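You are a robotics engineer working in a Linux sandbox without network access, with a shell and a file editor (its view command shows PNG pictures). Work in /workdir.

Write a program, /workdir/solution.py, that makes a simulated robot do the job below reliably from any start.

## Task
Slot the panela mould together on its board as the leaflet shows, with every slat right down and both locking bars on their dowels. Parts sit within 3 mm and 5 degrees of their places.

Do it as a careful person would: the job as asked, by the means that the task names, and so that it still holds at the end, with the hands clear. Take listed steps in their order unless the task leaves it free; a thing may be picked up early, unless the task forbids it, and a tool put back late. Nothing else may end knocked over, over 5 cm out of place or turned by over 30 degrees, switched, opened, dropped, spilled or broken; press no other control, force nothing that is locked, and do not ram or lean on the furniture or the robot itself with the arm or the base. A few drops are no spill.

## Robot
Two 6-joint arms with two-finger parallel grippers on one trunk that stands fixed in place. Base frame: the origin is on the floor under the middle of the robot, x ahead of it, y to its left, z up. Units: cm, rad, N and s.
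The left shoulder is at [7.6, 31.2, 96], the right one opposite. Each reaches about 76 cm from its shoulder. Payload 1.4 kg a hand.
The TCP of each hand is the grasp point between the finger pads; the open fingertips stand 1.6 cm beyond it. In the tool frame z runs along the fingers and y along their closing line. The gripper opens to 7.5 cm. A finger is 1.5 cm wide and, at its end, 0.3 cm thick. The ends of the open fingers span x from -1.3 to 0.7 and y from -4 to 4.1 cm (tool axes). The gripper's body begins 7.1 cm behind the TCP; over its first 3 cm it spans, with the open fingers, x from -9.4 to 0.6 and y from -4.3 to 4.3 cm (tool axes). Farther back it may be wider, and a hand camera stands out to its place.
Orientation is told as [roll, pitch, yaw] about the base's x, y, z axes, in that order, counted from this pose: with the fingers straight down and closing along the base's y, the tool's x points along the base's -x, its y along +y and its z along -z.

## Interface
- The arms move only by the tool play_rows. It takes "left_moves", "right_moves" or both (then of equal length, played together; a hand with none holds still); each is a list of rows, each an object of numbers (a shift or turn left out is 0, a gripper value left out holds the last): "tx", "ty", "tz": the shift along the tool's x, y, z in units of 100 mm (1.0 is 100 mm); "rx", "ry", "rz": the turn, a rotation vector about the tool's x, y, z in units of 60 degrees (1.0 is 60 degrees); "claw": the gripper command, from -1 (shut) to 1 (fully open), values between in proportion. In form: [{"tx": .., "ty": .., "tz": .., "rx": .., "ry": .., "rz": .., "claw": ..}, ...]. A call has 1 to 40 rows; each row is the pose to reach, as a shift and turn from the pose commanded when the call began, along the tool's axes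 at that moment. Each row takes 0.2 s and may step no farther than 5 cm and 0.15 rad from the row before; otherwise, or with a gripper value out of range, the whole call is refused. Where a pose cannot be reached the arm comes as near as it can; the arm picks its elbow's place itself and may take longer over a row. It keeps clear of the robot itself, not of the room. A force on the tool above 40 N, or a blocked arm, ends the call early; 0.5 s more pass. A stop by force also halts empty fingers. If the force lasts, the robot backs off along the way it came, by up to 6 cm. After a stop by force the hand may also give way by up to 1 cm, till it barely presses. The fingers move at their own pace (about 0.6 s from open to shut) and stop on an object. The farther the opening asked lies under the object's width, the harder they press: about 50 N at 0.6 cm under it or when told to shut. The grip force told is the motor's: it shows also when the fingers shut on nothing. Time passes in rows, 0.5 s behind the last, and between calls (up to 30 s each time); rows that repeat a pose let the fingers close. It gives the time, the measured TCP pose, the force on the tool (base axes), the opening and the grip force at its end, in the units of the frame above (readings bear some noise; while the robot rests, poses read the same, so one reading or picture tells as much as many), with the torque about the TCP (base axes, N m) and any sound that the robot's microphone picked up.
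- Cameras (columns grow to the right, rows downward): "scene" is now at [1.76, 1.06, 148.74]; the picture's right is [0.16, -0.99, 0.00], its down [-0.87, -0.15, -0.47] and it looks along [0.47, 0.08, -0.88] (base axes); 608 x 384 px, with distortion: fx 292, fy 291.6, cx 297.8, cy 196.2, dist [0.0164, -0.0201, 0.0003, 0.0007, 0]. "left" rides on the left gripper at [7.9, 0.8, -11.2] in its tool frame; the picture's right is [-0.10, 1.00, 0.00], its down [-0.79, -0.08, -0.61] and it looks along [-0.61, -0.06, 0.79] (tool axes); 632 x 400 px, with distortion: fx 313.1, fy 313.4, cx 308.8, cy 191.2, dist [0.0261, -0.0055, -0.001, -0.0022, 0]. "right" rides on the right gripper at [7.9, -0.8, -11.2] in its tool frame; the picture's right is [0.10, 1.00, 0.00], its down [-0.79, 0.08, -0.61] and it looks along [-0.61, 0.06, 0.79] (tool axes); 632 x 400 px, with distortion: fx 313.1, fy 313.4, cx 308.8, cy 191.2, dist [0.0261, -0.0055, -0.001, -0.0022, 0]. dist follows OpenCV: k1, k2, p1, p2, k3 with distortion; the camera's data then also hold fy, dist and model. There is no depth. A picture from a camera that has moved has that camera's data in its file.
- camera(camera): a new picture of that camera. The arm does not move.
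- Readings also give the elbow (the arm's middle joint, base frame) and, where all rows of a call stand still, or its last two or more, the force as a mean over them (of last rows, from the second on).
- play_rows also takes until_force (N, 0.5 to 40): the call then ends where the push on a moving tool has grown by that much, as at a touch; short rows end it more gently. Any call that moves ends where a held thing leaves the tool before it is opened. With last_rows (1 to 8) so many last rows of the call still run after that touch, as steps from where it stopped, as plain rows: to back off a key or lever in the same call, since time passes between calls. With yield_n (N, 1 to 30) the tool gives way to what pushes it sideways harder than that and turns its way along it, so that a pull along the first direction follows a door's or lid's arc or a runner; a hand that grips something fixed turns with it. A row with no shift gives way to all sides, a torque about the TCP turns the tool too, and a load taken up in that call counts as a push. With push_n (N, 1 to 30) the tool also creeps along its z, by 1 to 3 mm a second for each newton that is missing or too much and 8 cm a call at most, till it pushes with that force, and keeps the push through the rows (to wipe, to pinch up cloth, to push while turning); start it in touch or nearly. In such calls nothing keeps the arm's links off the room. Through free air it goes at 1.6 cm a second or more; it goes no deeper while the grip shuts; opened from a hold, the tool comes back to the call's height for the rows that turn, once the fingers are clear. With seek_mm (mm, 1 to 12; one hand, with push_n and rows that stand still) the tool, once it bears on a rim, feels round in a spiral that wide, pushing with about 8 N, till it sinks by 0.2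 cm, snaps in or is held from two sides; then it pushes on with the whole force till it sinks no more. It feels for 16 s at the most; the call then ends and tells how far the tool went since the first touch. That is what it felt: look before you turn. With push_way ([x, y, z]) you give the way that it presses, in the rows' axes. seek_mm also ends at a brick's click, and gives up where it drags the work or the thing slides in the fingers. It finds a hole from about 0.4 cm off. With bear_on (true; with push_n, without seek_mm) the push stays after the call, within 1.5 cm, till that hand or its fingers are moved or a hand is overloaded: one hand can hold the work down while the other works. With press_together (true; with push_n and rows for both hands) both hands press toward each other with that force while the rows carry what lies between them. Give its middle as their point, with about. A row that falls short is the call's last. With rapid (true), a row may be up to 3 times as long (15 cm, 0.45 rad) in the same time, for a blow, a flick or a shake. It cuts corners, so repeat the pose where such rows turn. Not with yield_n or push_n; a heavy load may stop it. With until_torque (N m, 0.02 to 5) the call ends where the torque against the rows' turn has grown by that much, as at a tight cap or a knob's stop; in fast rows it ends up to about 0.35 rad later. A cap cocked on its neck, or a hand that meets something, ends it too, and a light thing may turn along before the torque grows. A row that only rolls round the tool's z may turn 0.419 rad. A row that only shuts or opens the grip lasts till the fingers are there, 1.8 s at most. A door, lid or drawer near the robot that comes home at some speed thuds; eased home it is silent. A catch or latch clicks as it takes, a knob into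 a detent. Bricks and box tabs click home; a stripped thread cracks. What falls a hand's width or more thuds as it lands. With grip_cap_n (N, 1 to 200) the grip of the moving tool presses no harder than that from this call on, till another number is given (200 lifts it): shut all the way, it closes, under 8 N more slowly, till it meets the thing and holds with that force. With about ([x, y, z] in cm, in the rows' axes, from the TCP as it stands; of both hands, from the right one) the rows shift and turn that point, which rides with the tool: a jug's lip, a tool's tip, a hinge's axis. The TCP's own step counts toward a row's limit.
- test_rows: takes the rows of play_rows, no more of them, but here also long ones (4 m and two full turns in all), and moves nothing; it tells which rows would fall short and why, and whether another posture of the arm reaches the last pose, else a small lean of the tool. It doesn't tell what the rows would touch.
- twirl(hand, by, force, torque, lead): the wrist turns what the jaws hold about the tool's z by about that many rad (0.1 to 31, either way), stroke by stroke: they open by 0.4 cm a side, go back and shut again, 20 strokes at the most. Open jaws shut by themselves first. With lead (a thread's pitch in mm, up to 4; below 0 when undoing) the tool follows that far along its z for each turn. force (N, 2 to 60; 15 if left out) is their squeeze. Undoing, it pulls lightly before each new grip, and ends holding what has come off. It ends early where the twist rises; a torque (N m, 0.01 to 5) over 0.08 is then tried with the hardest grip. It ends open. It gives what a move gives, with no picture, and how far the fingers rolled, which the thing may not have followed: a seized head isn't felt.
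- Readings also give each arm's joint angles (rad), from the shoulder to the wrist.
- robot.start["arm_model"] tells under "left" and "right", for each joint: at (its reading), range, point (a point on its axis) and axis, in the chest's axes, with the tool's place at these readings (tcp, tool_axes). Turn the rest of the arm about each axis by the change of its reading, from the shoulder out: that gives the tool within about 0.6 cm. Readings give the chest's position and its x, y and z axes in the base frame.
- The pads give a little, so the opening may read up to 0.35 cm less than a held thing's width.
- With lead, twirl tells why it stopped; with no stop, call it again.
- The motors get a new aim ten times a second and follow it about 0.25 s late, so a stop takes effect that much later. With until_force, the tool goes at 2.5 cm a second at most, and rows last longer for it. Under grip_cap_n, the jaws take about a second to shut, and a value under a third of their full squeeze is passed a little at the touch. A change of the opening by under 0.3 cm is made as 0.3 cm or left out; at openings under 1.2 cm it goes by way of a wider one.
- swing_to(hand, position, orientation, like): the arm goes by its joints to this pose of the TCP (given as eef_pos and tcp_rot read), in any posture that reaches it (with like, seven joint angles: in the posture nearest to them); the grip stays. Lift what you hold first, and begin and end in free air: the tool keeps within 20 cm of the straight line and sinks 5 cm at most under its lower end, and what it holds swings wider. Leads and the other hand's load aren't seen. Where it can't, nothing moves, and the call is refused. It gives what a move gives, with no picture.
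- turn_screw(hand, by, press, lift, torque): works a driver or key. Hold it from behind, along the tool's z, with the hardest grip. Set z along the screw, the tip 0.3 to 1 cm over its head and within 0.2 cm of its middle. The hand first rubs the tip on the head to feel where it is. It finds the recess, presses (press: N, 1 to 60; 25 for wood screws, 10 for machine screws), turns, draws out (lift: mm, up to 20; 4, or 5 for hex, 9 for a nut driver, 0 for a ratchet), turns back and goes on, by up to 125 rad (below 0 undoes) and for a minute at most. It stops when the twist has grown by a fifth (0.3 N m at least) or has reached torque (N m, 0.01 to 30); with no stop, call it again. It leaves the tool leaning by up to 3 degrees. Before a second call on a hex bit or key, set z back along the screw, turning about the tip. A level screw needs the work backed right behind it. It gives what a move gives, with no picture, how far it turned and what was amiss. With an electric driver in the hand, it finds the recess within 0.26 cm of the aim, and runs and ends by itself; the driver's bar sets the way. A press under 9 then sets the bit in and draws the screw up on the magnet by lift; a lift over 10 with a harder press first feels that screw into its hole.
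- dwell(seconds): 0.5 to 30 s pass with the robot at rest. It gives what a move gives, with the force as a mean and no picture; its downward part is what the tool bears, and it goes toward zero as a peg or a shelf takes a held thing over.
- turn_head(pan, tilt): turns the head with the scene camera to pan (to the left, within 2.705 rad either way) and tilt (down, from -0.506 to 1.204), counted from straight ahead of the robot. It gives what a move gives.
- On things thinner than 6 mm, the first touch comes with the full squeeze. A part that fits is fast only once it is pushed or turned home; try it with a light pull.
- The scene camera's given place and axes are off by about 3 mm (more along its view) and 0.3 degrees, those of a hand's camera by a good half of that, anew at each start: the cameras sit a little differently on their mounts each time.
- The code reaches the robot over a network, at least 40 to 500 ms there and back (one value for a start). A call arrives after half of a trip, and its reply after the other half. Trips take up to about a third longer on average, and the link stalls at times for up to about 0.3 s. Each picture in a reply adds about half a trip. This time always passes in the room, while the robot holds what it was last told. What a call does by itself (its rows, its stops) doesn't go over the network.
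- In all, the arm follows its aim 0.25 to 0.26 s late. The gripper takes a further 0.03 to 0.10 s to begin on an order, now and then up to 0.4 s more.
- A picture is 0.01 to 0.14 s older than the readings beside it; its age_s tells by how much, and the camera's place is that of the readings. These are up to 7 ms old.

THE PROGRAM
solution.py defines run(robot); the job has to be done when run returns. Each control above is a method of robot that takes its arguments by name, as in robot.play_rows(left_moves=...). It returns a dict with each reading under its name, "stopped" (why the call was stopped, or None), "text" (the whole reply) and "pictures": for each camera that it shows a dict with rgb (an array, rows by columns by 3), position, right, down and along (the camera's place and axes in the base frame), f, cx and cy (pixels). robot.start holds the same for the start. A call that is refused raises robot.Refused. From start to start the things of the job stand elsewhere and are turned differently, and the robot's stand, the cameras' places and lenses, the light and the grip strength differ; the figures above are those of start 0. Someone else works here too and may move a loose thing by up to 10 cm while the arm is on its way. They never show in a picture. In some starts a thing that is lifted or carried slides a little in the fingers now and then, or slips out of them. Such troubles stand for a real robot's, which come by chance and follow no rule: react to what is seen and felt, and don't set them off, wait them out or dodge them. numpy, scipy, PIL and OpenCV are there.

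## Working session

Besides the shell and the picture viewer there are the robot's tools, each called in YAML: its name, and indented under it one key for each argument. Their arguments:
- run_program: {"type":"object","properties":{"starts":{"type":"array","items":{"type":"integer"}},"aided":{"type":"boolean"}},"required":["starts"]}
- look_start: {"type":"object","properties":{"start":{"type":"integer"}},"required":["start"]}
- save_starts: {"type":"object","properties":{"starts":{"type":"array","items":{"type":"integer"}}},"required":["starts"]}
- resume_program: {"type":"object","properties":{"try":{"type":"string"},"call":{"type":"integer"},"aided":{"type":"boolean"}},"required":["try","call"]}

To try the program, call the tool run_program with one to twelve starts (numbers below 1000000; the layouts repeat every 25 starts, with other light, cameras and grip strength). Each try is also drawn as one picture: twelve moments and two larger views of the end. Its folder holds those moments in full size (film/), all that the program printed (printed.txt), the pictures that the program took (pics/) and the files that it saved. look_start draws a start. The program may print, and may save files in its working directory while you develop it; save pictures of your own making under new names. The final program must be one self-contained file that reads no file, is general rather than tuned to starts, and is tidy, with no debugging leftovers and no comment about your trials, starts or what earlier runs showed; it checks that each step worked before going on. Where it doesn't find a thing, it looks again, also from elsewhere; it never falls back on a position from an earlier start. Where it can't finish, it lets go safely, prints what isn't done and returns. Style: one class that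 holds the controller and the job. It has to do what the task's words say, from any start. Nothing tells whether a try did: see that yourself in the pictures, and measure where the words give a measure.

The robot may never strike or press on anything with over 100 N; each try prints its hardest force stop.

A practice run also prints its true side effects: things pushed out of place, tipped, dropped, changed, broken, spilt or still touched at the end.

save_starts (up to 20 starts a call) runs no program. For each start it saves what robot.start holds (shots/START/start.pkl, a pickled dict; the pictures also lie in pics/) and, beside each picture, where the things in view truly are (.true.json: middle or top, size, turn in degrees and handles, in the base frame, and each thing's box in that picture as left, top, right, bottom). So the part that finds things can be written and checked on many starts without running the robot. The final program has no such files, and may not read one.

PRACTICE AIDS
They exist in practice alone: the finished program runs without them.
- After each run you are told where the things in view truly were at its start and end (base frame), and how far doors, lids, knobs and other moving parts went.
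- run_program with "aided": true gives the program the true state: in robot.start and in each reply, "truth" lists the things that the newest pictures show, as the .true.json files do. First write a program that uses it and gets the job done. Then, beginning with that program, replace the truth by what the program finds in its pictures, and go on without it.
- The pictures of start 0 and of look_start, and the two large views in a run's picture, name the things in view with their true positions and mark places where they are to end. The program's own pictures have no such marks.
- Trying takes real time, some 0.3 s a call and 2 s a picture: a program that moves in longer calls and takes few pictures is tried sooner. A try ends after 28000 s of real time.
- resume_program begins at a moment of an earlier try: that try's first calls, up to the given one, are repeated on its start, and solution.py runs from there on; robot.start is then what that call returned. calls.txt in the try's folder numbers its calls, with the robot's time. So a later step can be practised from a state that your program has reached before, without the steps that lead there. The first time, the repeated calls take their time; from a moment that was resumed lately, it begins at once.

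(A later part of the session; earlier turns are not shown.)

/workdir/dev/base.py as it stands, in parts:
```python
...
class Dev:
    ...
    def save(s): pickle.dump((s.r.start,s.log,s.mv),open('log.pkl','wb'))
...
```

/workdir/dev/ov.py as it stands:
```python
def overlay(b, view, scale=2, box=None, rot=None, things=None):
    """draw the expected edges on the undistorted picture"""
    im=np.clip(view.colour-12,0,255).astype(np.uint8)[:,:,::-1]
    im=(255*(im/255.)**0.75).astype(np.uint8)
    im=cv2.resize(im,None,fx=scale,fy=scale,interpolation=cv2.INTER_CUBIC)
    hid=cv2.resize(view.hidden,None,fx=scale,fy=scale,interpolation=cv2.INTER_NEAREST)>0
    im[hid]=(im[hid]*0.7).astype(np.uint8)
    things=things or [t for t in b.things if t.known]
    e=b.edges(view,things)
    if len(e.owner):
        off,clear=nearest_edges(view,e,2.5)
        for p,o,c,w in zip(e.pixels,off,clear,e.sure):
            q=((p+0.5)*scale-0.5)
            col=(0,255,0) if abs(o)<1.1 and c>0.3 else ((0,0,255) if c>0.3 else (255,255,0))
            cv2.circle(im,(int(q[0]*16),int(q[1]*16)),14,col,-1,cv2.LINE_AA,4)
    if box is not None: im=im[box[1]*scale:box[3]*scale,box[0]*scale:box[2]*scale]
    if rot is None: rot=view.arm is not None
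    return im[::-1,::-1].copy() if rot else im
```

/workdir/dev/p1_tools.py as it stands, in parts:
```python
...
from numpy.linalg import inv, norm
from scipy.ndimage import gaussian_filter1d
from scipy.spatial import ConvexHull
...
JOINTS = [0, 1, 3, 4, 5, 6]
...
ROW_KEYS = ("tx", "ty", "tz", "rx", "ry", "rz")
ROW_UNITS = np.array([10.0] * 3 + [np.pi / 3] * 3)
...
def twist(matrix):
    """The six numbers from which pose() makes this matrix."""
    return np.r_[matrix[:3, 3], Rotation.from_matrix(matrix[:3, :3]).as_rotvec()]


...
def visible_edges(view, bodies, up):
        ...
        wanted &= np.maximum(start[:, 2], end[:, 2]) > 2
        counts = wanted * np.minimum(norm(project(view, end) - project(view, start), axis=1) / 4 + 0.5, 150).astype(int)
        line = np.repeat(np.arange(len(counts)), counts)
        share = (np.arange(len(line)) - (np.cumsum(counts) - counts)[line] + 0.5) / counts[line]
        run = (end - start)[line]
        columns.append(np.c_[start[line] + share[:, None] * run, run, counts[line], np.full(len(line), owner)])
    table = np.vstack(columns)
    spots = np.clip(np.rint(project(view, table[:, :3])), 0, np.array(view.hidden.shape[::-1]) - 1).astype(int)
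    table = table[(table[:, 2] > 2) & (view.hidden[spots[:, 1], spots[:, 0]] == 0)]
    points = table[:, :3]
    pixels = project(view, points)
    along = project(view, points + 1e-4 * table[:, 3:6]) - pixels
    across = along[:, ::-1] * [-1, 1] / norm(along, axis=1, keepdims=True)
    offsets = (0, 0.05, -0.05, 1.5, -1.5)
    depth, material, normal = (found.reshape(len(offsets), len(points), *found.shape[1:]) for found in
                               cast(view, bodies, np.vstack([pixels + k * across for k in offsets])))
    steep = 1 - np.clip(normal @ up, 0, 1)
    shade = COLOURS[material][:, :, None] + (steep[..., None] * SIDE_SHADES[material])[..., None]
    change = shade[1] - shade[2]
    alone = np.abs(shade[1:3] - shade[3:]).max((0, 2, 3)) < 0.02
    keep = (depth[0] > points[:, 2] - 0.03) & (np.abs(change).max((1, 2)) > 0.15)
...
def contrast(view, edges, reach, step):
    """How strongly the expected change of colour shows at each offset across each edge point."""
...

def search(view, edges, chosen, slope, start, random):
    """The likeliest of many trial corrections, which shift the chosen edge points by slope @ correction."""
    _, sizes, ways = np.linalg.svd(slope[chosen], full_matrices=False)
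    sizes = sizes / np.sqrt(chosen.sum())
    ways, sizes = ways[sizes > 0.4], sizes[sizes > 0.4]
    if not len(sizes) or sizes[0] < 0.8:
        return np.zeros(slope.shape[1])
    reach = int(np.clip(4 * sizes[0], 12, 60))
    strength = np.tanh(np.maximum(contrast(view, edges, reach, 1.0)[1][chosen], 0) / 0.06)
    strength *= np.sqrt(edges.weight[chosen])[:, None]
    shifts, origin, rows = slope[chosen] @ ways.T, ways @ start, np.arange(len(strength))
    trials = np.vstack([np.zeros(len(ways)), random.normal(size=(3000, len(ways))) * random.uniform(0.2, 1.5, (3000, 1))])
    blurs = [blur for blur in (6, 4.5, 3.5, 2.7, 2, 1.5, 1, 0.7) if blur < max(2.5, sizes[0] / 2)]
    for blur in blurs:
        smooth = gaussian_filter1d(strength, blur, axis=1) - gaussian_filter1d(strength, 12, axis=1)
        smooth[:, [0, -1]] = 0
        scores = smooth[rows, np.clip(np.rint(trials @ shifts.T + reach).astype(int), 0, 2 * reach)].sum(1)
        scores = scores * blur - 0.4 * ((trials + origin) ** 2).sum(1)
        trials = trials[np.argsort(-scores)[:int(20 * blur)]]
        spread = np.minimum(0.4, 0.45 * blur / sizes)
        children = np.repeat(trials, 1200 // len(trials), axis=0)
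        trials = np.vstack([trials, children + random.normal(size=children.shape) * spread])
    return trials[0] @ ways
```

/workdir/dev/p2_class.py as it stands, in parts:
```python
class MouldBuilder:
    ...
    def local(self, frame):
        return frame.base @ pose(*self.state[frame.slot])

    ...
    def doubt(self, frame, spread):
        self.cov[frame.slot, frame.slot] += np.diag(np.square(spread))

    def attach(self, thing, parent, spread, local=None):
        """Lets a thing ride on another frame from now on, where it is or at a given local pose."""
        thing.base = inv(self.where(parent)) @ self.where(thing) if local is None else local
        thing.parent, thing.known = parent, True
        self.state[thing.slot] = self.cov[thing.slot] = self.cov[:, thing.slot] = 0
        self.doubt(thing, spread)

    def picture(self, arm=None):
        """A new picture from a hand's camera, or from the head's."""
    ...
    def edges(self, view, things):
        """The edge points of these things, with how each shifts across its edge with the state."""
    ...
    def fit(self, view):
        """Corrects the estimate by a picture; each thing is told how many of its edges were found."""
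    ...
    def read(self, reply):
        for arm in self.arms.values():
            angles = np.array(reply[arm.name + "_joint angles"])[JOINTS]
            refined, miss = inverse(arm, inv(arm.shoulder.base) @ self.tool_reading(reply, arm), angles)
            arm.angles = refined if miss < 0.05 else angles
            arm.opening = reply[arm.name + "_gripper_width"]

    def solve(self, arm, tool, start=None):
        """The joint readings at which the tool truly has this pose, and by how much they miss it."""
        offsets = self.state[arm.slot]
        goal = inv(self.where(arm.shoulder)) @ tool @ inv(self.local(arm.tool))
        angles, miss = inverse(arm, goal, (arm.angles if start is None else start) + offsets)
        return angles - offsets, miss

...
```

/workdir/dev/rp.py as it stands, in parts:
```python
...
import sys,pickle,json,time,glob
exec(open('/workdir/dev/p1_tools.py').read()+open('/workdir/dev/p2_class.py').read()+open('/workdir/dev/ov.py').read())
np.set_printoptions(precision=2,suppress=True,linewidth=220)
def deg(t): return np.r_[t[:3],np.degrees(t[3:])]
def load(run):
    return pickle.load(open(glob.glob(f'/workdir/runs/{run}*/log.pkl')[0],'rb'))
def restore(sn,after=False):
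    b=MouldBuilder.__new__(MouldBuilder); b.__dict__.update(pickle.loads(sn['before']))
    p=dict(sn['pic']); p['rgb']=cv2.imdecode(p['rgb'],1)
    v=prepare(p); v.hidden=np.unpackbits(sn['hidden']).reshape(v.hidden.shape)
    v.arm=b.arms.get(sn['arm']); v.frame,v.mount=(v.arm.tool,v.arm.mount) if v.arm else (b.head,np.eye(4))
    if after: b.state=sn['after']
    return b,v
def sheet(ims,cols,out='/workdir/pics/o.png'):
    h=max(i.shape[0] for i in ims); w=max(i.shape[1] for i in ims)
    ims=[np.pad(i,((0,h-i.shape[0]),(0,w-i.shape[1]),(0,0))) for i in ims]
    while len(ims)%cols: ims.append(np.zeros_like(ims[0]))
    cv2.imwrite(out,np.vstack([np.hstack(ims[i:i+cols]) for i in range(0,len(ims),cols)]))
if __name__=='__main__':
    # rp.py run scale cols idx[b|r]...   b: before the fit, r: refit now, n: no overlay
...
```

```bash
cd /workdir/dev; sed -i "s/^if __name__=='__main__':/if sys.argv[0].endswith('rp.py'):/" rp.py; python3 - <<'EOF'
exec(open('rp.py').read())
for r,ns in(('006_start1',(139,228)),('006_start2',(66,))):
    L=load(r)
    for n,k,kw,rep in L['calls']:
        if n in ns:
            if n!=228: print(rep['text'][:700])
            print([ round(norm([m['tx'],m['ty'],m['tz']])*10,1) for m in list(kw.values())[0]])
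            h=list(kw)[0][:-6]; prev=[c for c in L['calls'] if c[0]==n-2][0][3]; print(np.array(rep[h+'_eef_pos'])-prev[h+'_eef_pos'],rep[h+'_gripper_width'],rep[h+'_finger_force'],prev[h+'_finger_force'],rep['t']-prev['t'])
        if n-1 in ns: print([t for t in rep['truth'] if 'slat' in t['name'] and ('rack' not in t['name']) and (t['tilt'] or t['centre'][2] not in (77.3,78.3))])
ims=[]
for r,ii in(('006_start1',(40,41)),('006_start2',(22,23)),('006_start4',(17,18))):
    L=load(r)
    for i in ii:
        b,v=restore(L['snaps'][i],True); ims.append(cv2.resize(overlay(b,v,2),None,fx=.5,fy=.5,interpolation=cv2.INTER_AREA))
sheet(ims,2)
EOF
sed -n '/over #43/,/released/p' ../runs/006_start4/printed.txt | cut -c1-160
```

```text
t: 205.3
left_eef_pos: [27.82, 45.8, 97.06]
left_tcp_rot: [-0.007, -0.025, 0.035]
left_ft_force: [0.3, 0.2, 0.7]
left_torque: [0.02, -0.01, 0.0]
left_gripper_width: 4.9
left_finger_force: 0.0
left_joint angles: [-0.557, 0.117, 0.0, 1.735, 1.272, 1.553, -0.52]
left_elbow: [10.31, 32.7, 122.21]
right_eef_pos: [46.65, -15.12, 84.16]
right_tcp_rot: [0.014, -0.824, -0.066]
right_ft_force: [-0.5, -0.3, 0.0]
right_torque: [-0.03, -0.01, 0.02]
right_gripper_width: 0.0
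right_finger_force: 43.7
right_joint angles: [0.452, 0.349, 0.0, 2.189, -0.155, 1.929, 0.367]
right_elbow: [15.92, -25.22, 120.82]
right joints allow a turn about the tool's z of: [1.745, -2.443]
chest position: [0.01, 0.01, 96.01]
che
[np.float64(0.8), np.float64(1.9), np.float64(2.4), np.float64(3.1), np.float64(3.9), np.float64(4.8), np.float64(5.8), np.float64(6.8), np.float64(7.7), np.float64(8.6), np.float64(9.3), np.float64(9.8), np.float64(10.2), np.float64(10.3)]
[0.1  0.11 4.42] 0.0 43.7 56.8 3.3000000000000114
[]
[np.float64(0.7), np.float64(1.8), np.float64(2.2), np.float64(2.9), np.float64(3.8), np.float64(4.7), np.float64(5.7), np.float64(6.7), np.float64(7.6), np.float64(8.5), np.float64(9.2), np.float64(9.7), np.float64(10.1), np.float64(10.2)]
[0.22 0.02 6.09] 0.0 44.0 56.5 3.3999999999999773
[]
t: 102.1
left_eef_pos: [50.4, 34.0, 87.42]
left_tcp_rot: [0.023, -0.374, 1.689]
left_ft_force: [-1.7, -0.7, -2.6]
left_torque: [-0.03, -0.05, 0.03]
left_gripper_width: 0.0
left_finger_force: 26.4
left_joint angles: [-0.045, 0.771, 0.0, 1.161, 1.262, 1.943, 1.656]
left_elbow: [26.39, 30.91, 114.9]
right_eef_pos: [26.56, -45.28, 97.12]
right_tcp_rot: [0.001, 0.07, -0.04]
right_ft_force: [1.9, -0.6, 0.3]
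right_torque: [-0.01, -0.05, 0.03]
right_gripper_width: 1.48
right_finger_force: 0.0
right_joint angles: [-0.536, 0.14, 0.0, 1.726, 1.339, 1.604, -0.496]
right_elbow: [10.9, -32.89, 122.09]
left joints allow a turn about the tool's z of: [3.84, -0.349]
chest position: [0.01, -0.0, 96.01]
chest 
[np.float64(0.4), np.float64(0.6), np.float64(1.1), np.float64(1.8), np.float64(2.7), np.float64(3.6), np.float64(4.6), np.float64(5.6), np.float64(6.5), np.float64(7.4), np.float64(8.1), np.float64(8.6), np.float64(8.9), np.float64(9.1)]
[ 0.06 -0.01  8.35] 0.0 26.4 53.7 3.5999999999999943
[{'name': 'long slat', 'centre': [51.5, 38.5, 76.8], 'size': [28.0, 1.0, 4.0], 'yaw': 7.0, 'tilt': 90, 'foot_top_z': [76.3, 77.3]}]
   over #43 [0.06 0.03 2.08 0.76 0.22 0.12] true [0.2 0.2 2. ] yaw 0.0 tilt 1 board [55.6, 7.0] -90.0
     settle #43+2 [-0.05 -0.06 -0.28 -0.76 -0.22 -0.12] -> [-0.06 -0.2  -0.04 -0.77 -0.08 -0.08] False
     settle #45+2 [-0.06 -0.2  -0.34 -0.77 -0.08 -0.08] -> [-0.14 -0.15 -0.24 -0.75 -0.31  0.1 ] False
     settle #47+2 [-0.14 -0.16 -0.54 -0.75 -0.31  0.1 ] -> [-0.12 -0.2  -0.5  -0.63 -0.4  -0.02] False
  [18] #51 t=89 l place:747 bb0.79/48 lr0.92/4 ls0.71/109 cpu0.3
   pressed #51 [ 0.4   1.    1.79  0.73 -0.11 -0.96] true [0.4 0.9 1.8] yaw 0.0 tilt 1 board [55.6, 7.0] -90.0
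  [19] #53 t=96 l place:754 bb0.87/46 lr0.97/4 ls0.73/109 cpu0.3
   pressed #53 [ 0.55  1.28  1.81  1.04 -0.04 -1.22] true [0.5 1.2 1.8] yaw -1.0 tilt 1 board [55.6, 7.0] -90.0
  [20] #57 t=102 l place:761 bb0.15/10 lr0.73/4 ls0.21/93 cpu0.2
   released #57 [-0.01 -0.   -0.64  0.02  0.66 -0.1 ] true [0.5 1.3 1.8] yaw -1.0 tilt 0 board [55.6, 7.0] -90.0
```

View /workdir/pics/o.png

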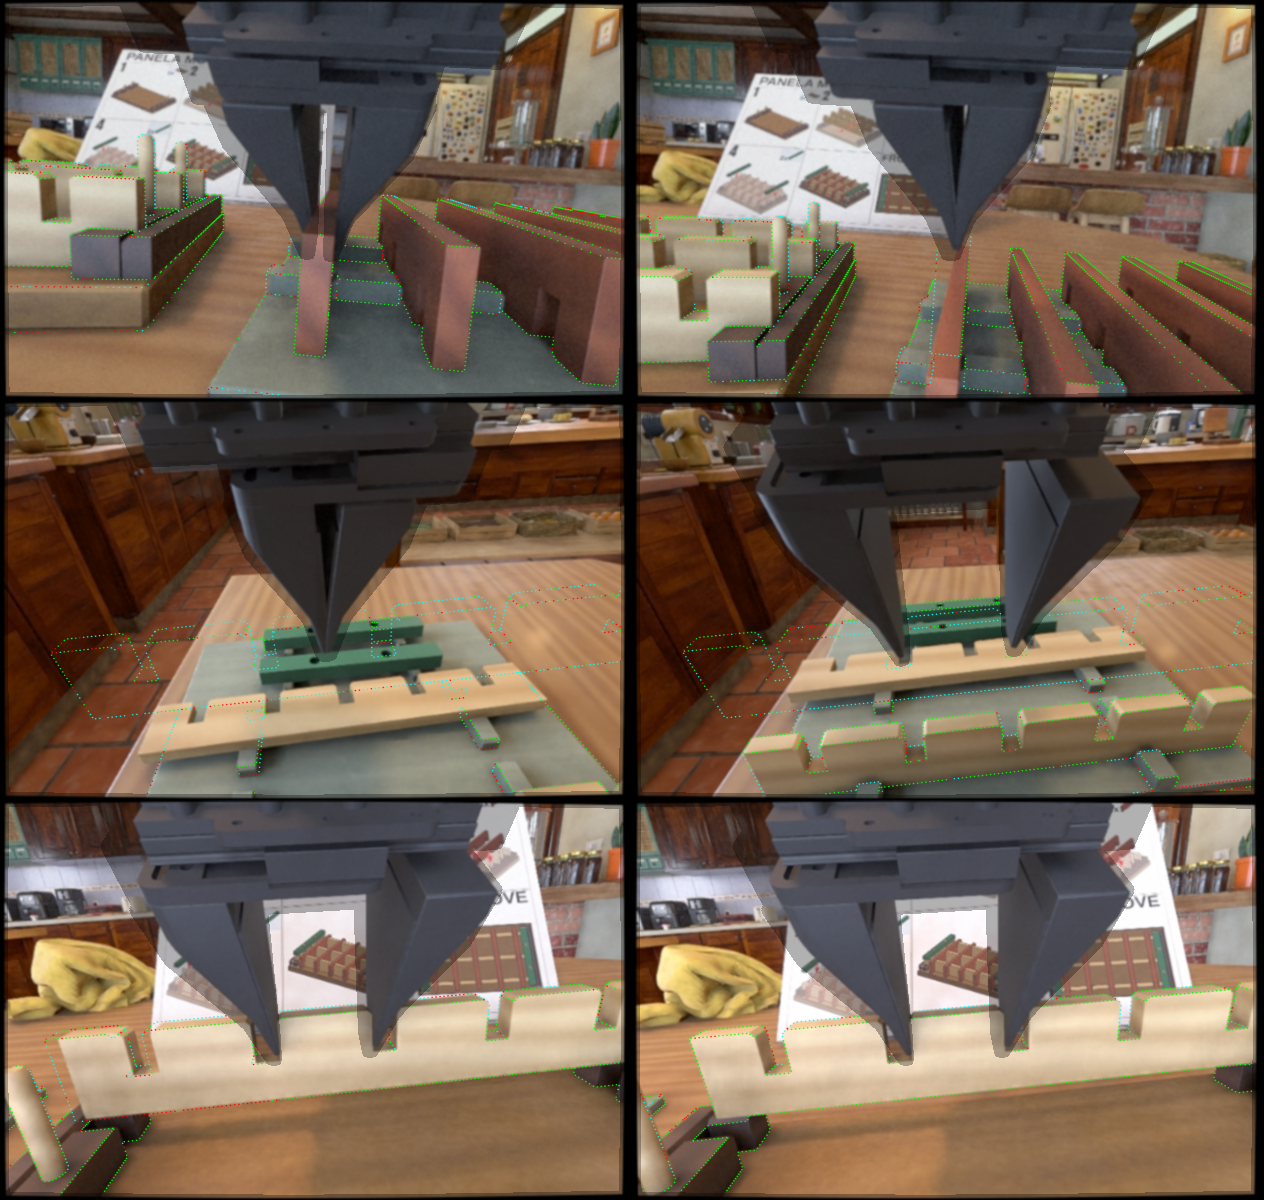

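```bash
cd /workdir/dev; sed -n '/^== #10/,/over #43/p' ../runs/006_start4/printed.txt | sed 's/  */ /g' | cut -c1-130; python3 - <<'EOF'
exec(open('rp.py').read())
L=load('006_start4')
for i in range(13,20):
    b,v=restore(L['snaps'][i],True); a=b.arms['left']; print(i,deg(twist(inv(b.local(a.held)))),a.angles,a.opening,[ (t['centre'],t['yaw'],t['tilt']) for t in L['snaps'][i]['truth'] if t['name']=='long slat' and t['centre'][2]>77.35])
print(a.low,a.high)
L=load('005')
b,v=restore(L['snaps'][18],True); a=b.arms['left']; print(a.angles)
last=None
for n,k,kw,rep in L['calls'][60:73]:
    if k=='play_rows':
        q=np.array(rep['left_joint angles'])[JOINTS]; print(n,None if last is None else np.rint((q-last)*1000),np.array([kw['left_moves'][0][x] for x in ROW_KEYS])*ROW_UNITS*[1,1,1,57,57,57],rep['left_ft_force']); last=q
EOF
```

```text
== #10 t=24 long slat by left seat [0. 6.2 0. ] grip [ -2.7 -0.66 1.97 27.41 -27.41 86.94] cost 0.78
 [11] #13 t=37 l pick:697 lr0.60/25 ls0.82/143 ls1.00/9 lb0.97/41 lb1.00/39 cpu0.2
 [12] #15 t=40 l pick:699 lr0.68/16 ls0.80/143 ls0.82/98 lb0.89/23 lb1.00/20 cpu0.3
 settle #15+4 [ 0.07 -0.04 -0.42 0.49 0.02 -0.25] -> [ 0.08 0.04 0.06 0.34 -0.22 0.04] True
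 settle #19+5 [ 0.08 0.04 -0.54 0.34 -0.22 0.04] -> [-0.14 -0.02 -0.17 -0.08 -0.02 0.16] False
 settle #24+1 [-0.14 -0.02 -0.87 -0.08 -0.02 0.16] -> [-0.09 -0.11 -0.06 -0.16 -0.45 -0.32] True
 settle #25+1 [-0.08 -0.12 -0.76 -0.16 -0.45 -0.32] -> [-0.01 0.02 0.06 0.05 -0.9 -0.25] True
 grip #27 long slat 4.2
 [13] #28 t=54 l pick:706 lr0.23/8 ls0.55/102 ls0.86/71 ls0.97/43 lb1.00/15 cpu0.3
 [14] #30 t=59 l pick:710 lr0.60/41 ls0.70/115 lb0.95/47 lb0.99/13 cpu0.2
 [15] #32 t=67 l place:727 bb0.91/45 lr0.87/5 ls0.59/107 ls0.44/5 cpu0.2
 settle #33+2 [ 0.01 0.44 0.25 0.77 -0.26 0.1 ] -> [-0. -0.01 0.42 -0.22 -0.1 -0.3 ] True
 [16] #36 t=72 l place:736 bb0.80/58 ls0.48/115 cpu0.2
 settle #36+1 [ 0.03 -0.17 0.19 -0.83 -0.29 -0.51] -> [ 0. -0.11 0.11 -0.83 -0.28 -0.34] False
 settle #37+5 [ 0. -0.11 0.11 -0.83 -0.28 -0.34] -> [-0.02 -0.03 0.03 -0.54 -0.21 -0.2 ] True
 [17] #43 t=79 l place:736 bb0.76/64 ls0.49/115 cpu0.2
 settle #43+0 [-0.05 -0.06 0.02 -0.76 -0.22 -0.12] -> [-0.05 -0.06 0.02 -0.76 -0.22 -0.12] True
 over #43 [0.06 0.03 2.08 0.76 0.22 0.12] true [0.2 0.2 2. ] yaw 0.0 tilt 1 board [55.6, 7.0] -90.0
13 [  -2.63   -0.31    1.64 -106.8   108.26   34.16] [-0.06  1.    1.12  1.07  2.2   1.71] 4.2 []
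14 [  -2.76   -0.38    1.66 -106.49  108.3    34.15] [-0.06  0.93  0.92  1.35  2.2   1.71] 4.2 [([55.4, 40.1, 85.4], 7.0, 1)]
15 [  -2.75   -0.42    1.67 -106.99  108.37   33.99] [0.4  1.   0.82 0.74 1.81 0.38] 4.2 [([62.3, 6.8, 85.7], -91.0, 0)]
16 [  -2.77   -0.44    1.67 -107.38  108.79   33.31] [0.4  1.03 0.98 0.55 1.81 0.39] 4.2 [([62.2, 6.9, 80.1], -90.0, 0)]
17 [  -2.78   -0.46    1.68 -107.57  108.93   33.1 ] [0.4  1.03 0.98 0.56 1.81 0.39] 4.2 [([62.0, 6.8, 80.3], -90.0, 1)]
18 [  -2.89   -0.78    1.78 -107.53  107.52   34.78] [0.4  1.04 0.98 0.52 1.81 0.38] 4.2 [([62.7, 6.6, 80.1], -90.0, 1)]
19 [  -2.91   -0.78    1.77 -106.95  107.04   35.06] [0.4  1.04 0.99 0.49 1.81 0.37] 4.2 [([63.0, 6.5, 80.1], -91.0, 1)]
[-2.54 -1.5   0.5  -1.5   0.07 -2.02] [2.98 2.02 3.01 1.5  3.07 2.02]
[0.32 1.18 0.62 0.97 1.64 0.31]
62 None [-0.23  0.03 -0.33  0.12 -0.39  1.03] [0.4, 0.0, -2.2]
63 [  0. -11.  11.   2.  -2.  -2.] [-0.27 -0.05 -0.39  0.14 -0.46 -0.04] [-8.5, 3.2, -2.6]
64 [  0.  -5. -18.  11.   0.   2.] [-0.3  -0.14 -0.19  0.16 -0.51 -0.85] [-7.9, 3.3, -1.3]
65 [  2.   5.   2. -16.   2.   0.] [ 1.    0.19  1.64 -0.5   1.54  0.13] [4.6, -1.3, 2.4]
66 [ 1.  4. 26. -9. 15.  7.] [ 1.14  0.44  0.7  -1.05  1.85  0.17] [0.4, 0.4, 2.9]
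67 [ 2. -6.  4. -2.  0.  0.] [-1.04 -0.25 -1.62  0.94 -1.78  0.5 ] [-3.0, 1.0, -2.4]
68 [  0.  -1. -11.  16.  -8.  -7.] [-0.35 -0.05 -0.51  0.18 -0.6   0.14] [-4.6, 1.5, -1.3]
69 [ -2.  -7.  11. -21.   7.  -4.] [-0.51  0.11  0.09 -0.54 -1.28 -0.09] [9.2, -3.0, -0.4]
70 [ 2. -2.  3.  4. -2.  2.] [ 0.07 -0.29 -0.02  0.78  0.24 -0.77] [-5.7, 2.5, -2.2]
71 [-3.  0. -2.  0. -5.  3.] [-0.   -0.02  0.    0.   -0.   -0.27] [2.6, -0.9, -1.2]
72 [ 1. -4.  2.  5.  0. -5.] [-0.    0.06 -0.   -0.    0.    0.8 ] [-7.6, 2.1, -2.3]
```

```bash
cd /workdir/dev; python3 - <<'EOF'
exec(open('rp.py').read())
for run,rng in(('006_start4',range(13,20)),('005',range(13,21))):
  L=load(run); ims=[]
  for i in rng:
    out=[]
    for k in range(2):
        b,v=restore(L['snaps'][i]); a=b.arms['left']; b.random=np.random.default_rng(k)
        b.doubt(a.held,(0.2,0.2,0.2,0.04,0.03,0.03)); b.fit(v); b.doubt(a.held,(0.05,0.05,0.05,0.01,0.01,0.01)); b.fit(v)
        if i==rng[0] and k==0: ref=b.local(a.held)
        out+=[deg(twist(inv(ref)@b.local(a.held))),round(a.held.match,2)]
    print(i,*out)
    if run!='005' and i in(14,17): ims.append(overlay(b,v,2,(0,50,632,260)))
  if ims: sheet(ims,1)
EOF
```

```text
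13 [ 0. -0.  0. -0.  0. -0.] 0.56 [-0.    0.   -0.    0.01 -0.   -0.01] 0.55
14 [ 0.28  0.43 -0.13  0.28 -0.28 -0.86] 0.91 [ 0.28  0.43 -0.13  0.28 -0.28 -0.85] 0.91
15 [ 0.28  0.43 -0.14  0.27 -0.34 -0.99] 0.78 [ 0.28  0.43 -0.14  0.27 -0.34 -0.99] 0.78
16 [ 0.28  0.44 -0.14  0.07 -0.29 -0.95] 0.67 [ 0.28  0.44 -0.14  0.07 -0.29 -0.94] 0.67
17 [ 0.28  0.44 -0.14  0.02 -0.29 -0.95] 0.69 [ 0.28  0.44 -0.14  0.02 -0.29 -0.95] 0.68
18 [ 0.28  0.43 -0.14 -0.19 -0.15 -0.87] 0.72 [ 0.28  0.43 -0.14 -0.19 -0.15 -0.87] 0.72
19 [ 0.28  0.42 -0.14 -0.83  0.07 -0.79] 0.73 [ 0.28  0.42 -0.14 -0.83  0.07 -0.78] 0.74
13 [ 0. -0.  0. -0. -0. -0.] 0.66 [-0.    0.    0.    0.02 -0.   -0.  ] 0.66
14 [-0.02  0.   -0.03  2.71  0.21 -0.05] 0.65 [-0.02  0.   -0.03  2.7   0.19 -0.08] 0.66
15 [-0.02  0.   -0.04  2.48  0.14 -0.14] 0.75 [-0.02  0.   -0.04  2.48  0.14 -0.14] 0.75
16 [-0.02  0.03 -0.24 -0.03  0.18  0.49] 0.9 [-0.02  0.03 -0.24 -0.04  0.19  0.49] 0.9
17 [-0.02  0.03 -0.24 -0.06  0.19  0.52] 0.91 [-0.02  0.03 -0.24 -0.06  0.19  0.52] 0.91
18 [-0.02  0.03 -0.23 -0.    0.12  0.47] 0.92 [-0.02  0.03 -0.23  0.    0.11  0.47] 0.92
19 [-0.02  0.04 -0.22  0.07  0.2   0.51] 0.92 [-0.02  0.04 -0.22  0.07  0.2   0.51] 0.92
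20 [-0.02  0.02 -0.21 -0.36  0.1   0.47] 0.91 [-0.02  0.03 -0.21 -0.32  0.1   0.47] 0.91
```

```bash
cd /workdir/dev; cp p1_tools.py v1_tools.py; cp p2_class.py v1_class.py; python3 - <<'EOF'
s=open('p1_tools.py').read()
s=s.replace('''    table = table[(table[:, 2] > 2) & (view.hidden[spots[:, 1], spots[:, 0]] == 0)]
''','''    table = table[(table[:, 2] > 2) & (view.hidden[spots[:, 1], spots[:, 0]] == 0)]
''')
s=s.replace("across = along[:, ::-1] * [-1, 1] / norm(along, axis=1, keepdims=True)","across = along[:, ::-1] * [-1, 1] / (norm(along, axis=1, keepdims=True) + 1e-12)")
a=s.index("def search(")
s=s[:a]+'''def search(view, edges, chosen, slope, start, random):
    """The likeliest correction, of many that are each drawn onto the nearest edges of the picture.

    A correction shifts the chosen edge points across their edges by slope @ correction.
    """
    sizes, ways = np.linalg.eigh(slope[chosen].T @ slope[chosen] / chosen.sum())
    ways = ways[:, sizes > 0.1].T
    if sizes[-1] < 0.6:
        return np.zeros(slope.shape[1])
    reach = int(np.clip(4 * sizes[-1] ** 0.5, 12, 60))
    strength = contrast(view, edges, reach, 1.0)[1][chosen]
    peaks = strength >= maximum_filter1d(strength, 3, axis=1)
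    peaks = peaks * np.tanh(np.maximum(strength - 0.008, 0) / 0.05) * edges.weight[chosen, None]
    shifts, origin = slope[chosen] @ ways.T, ways @ start
    products = (shifts[:, :, None] * shifts[:, None]).reshape(len(shifts), -1)
    offsets, rows = np.arange(-reach, reach + 1), np.arange(len(shifts))
    gaps = offsets[:, None] - np.arange(-2 * reach, 2 * reach + 1) / 2

    def rate(trials, blur):
        bell = np.exp(-0.5 * (gaps / blur) ** 2)
        places = rows, np.clip(np.rint(2 * (trials @ shifts.T + reach)).astype(int), 0, 4 * reach)
        support, pull = (peaks @ bell)[places], (peaks @ (bell * gaps))[places]
        return support.sum(1) - 0.3 * ((trials + origin) ** 2).sum(1), support, pull

    trials = random.normal(size=(2000, len(ways))) * random.uniform(0.3, 1.4, (2000, 1))
    for blur, count in SCHEDULE:
        trials = np.vstack([trials[np.argsort(-rate(trials, blur)[0])[:count]], np.zeros(len(ways))])
        for _ in range(3):
            _, support, pull = rate(trials, blur)
            stiffness = (support @ products).reshape(len(trials), len(ways), -1) + 0.6 * blur ** 2 * np.eye(len(ways))
            force = pull @ shifts - 0.6 * blur ** 2 * (trials + origin)
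            trials = trials + 1.4 * np.linalg.solve(stiffness, force[..., None])[..., 0]
    return trials[rate(trials, 1.0)[0].argmax()] @ ways
SCHEDULE=((3.5, 200), (2.5, 150), (1.7, 80), (1.1, 30))
'''
s=s.replace("import gaussian_filter1d","import gaussian_filter1d, maximum_filter1d")
open('p1_tools.py','w').write(s)
EOF
cat > bench.py <<'EOF'
exec(open('rp.py').read())
import os
new=search
v1=open('v1_tools.py').read(); exec(v1[v1.index('def search('):].replace('def search(','def old('))
frames=[]
for run,rng in(('005',range(9,124,6)),('006_start1',range(10,40,4)),('006_start2',range(9,21,3)),('006_start4',range(9,20,1)),('006_start5',range(11,76,6)),('006_start6',range(12,116,7))):
    L=load(run); frames+=[(run,i,L['snaps'][i]) for i in rng]
def score(b): return sum(t.match*t.shown for t in b.things)
def trial(sn,seed,k):
    b,v=restore(sn,True); r=np.random.default_rng(seed); b.random=r; a=v.arm
    for f,sp in((a.tool,np.array([.25,.25,.25,.012,.012,.012])),(a.held,np.array([.2,.2,.2,.03,.02,.02]))):
        if f: b.doubt(f,sp); b.state=b.state.copy(); b.state[f.slot]+=k*sp*r.normal(size=6)
    b.fit(v); return score(b),(a.held.match if a.held else 0)
if __name__=='__main__':
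    res={}
    for name in sys.argv[1:]:
        search=old if name=='old' else new
        if name not in('old','new'): exec(name)
        t0=time.time(); res[name]=np.array([[trial(sn,s,1)[0] for s in range(3)] for _,_,sn in frames]); print(name,time.time()-t0)
    best=np.max([r.max(1) for r in res.values()],0)
    if os.path.exists('best.npy'): best=np.maximum(best,np.load('best.npy'))
    np.save('best.npy',best)
    for name,r in res.items():
        q=r/best[:,None]; print(name,[(th,round((q<th).mean(),3)) for th in(0.97,0.93,0.85)],[(f[0][-1],f[1]) for f,x in zip(frames,q) if x.min()<0.9])
EOF
OMP_NUM_THREADS=1 python3 bench.py old new
```

```text
old 89.26141357421875
new 86.30079221725464
old [(0.97, np.float64(0.13)), (0.93, np.float64(0.029)), (0.85, np.float64(0.0))] [('5', 33), ('5', 93), ('6', 68)]
new [(0.97, np.float64(0.106)), (0.93, np.float64(0.029)), (0.85, np.float64(0.005))] [('5', 93), ('4', 14), ('4', 16), ('6', 68)]
```

```bash
cd /workdir/dev; cat > t1.py <<'EOF'
exec(open('rp.py').read())
ims=[]
for run,good,rng in(('006_start4',14,(13,14,15,16,17)),('005',18,(13,14,15,16))):
  L=load(run); best=None
  for k in range(3):
    b,v=restore(L['snaps'][good]); a=b.arms['left']; b.random=np.random.default_rng(k); b.doubt(a.held,(0.3,0.3,0.3,0.04,0.03,0.03)); b.fit(v)
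    if best is None or a.held.match>best[0]: best=a.held.match,b.local(a.held)
  ref=best[1]
  for i in rng:
    out=[]
    for k in range(3):
        b,v=restore(L['snaps'][i]); a=b.arms['left']; b.random=np.random.default_rng(k)
        if k==0: b.attach(a.held,a.tool,(0.02,0.02,0.02,0.003,0.003,0.003),ref)
        else: b.doubt(a.held,(0.3,0.3,0.3,0.04,0.03,0.03))
        b.fit(v)
        out+=[deg(twist(inv(ref)@b.local(a.held))),round(a.held.match,2),round(sum(t.match*t.shown for t in b.things))]
        if k==0 and (run,i) in(('006_start4',16),('006_start4',13)): ims.append(overlay(b,v,2,(0,20,632,250)))
    print(i,*out)
sheet(ims,1)
EOF
python3 t1.py
```

```text
13 [-0.    0.   -0.01  0.01 -0.01  0.01] 0.58 182 [-0.28 -0.43  0.14 -0.26  0.26  0.79] 0.55 176 [-0.76 -0.1   0.04  0.66 -0.93 -2.7 ] 0.54 185
14 [-0.    0.   -0.    0.   -0.   -0.01] 0.91 191 [ 0. -0. -0. -0.  0.  0.] 0.91 185 [ 0.  0.  0. -0. -0. -0.] 0.91 184
15 [ 0.    0.   -0.   -0.   -0.04 -0.08] 0.78 133 [-0.01  0.   -0.   -0.02 -0.07 -0.16] 0.78 133 [-0.01  0.   -0.   -0.01 -0.07 -0.16] 0.78 134
16 [ 0.    0.01 -0.01 -0.03 -0.01 -0.06] 0.67 128 [-0.    0.01 -0.01 -0.21 -0.03 -0.11] 0.67 128 [-0.    0.01 -0.01 -0.21 -0.03 -0.11] 0.67 128
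17 [ 0.    0.01 -0.01 -0.03 -0.   -0.06] 0.67 128 [-0.01  0.01 -0.01 -0.25 -0.02 -0.12] 0.69 141 [-0.01  0.01 -0.01 -0.24 -0.02 -0.12] 0.68 141
13 [ 0.03  0.    0.01 -0.02 -0.13 -0.11] 0.24 150 [ 0.02 -0.03  0.23 -0.02 -0.12 -0.48] 0.66 201 [ 0.02 -0.03  0.23 -0.03 -0.12 -0.47] 0.66 200
14 [-0.01  0.03  0.06 -0.06  0.4  -0.2 ] 0.36 120 [ 0.01 -0.03  0.2   2.65  0.08 -0.51] 0.66 157 [ 0.01 -0.03  0.2   2.65  0.08 -0.51] 0.66 157
15 [-0.    0.03  0.09  0.04  0.41 -0.05] 0.52 162 [ 0.   -0.03  0.2   2.46  0.01 -0.61] 0.75 178 [ 0.   -0.03  0.2   2.46  0.01 -0.61] 0.75 178
16 [-0.   -0.   -0.01 -0.01  0.06  0.01] 0.9 177 [-0.   -0.   -0.01 -0.02  0.07  0.02] 0.91 178 [-0.   -0.   -0.01 -0.02  0.07  0.02] 0.91 178
```

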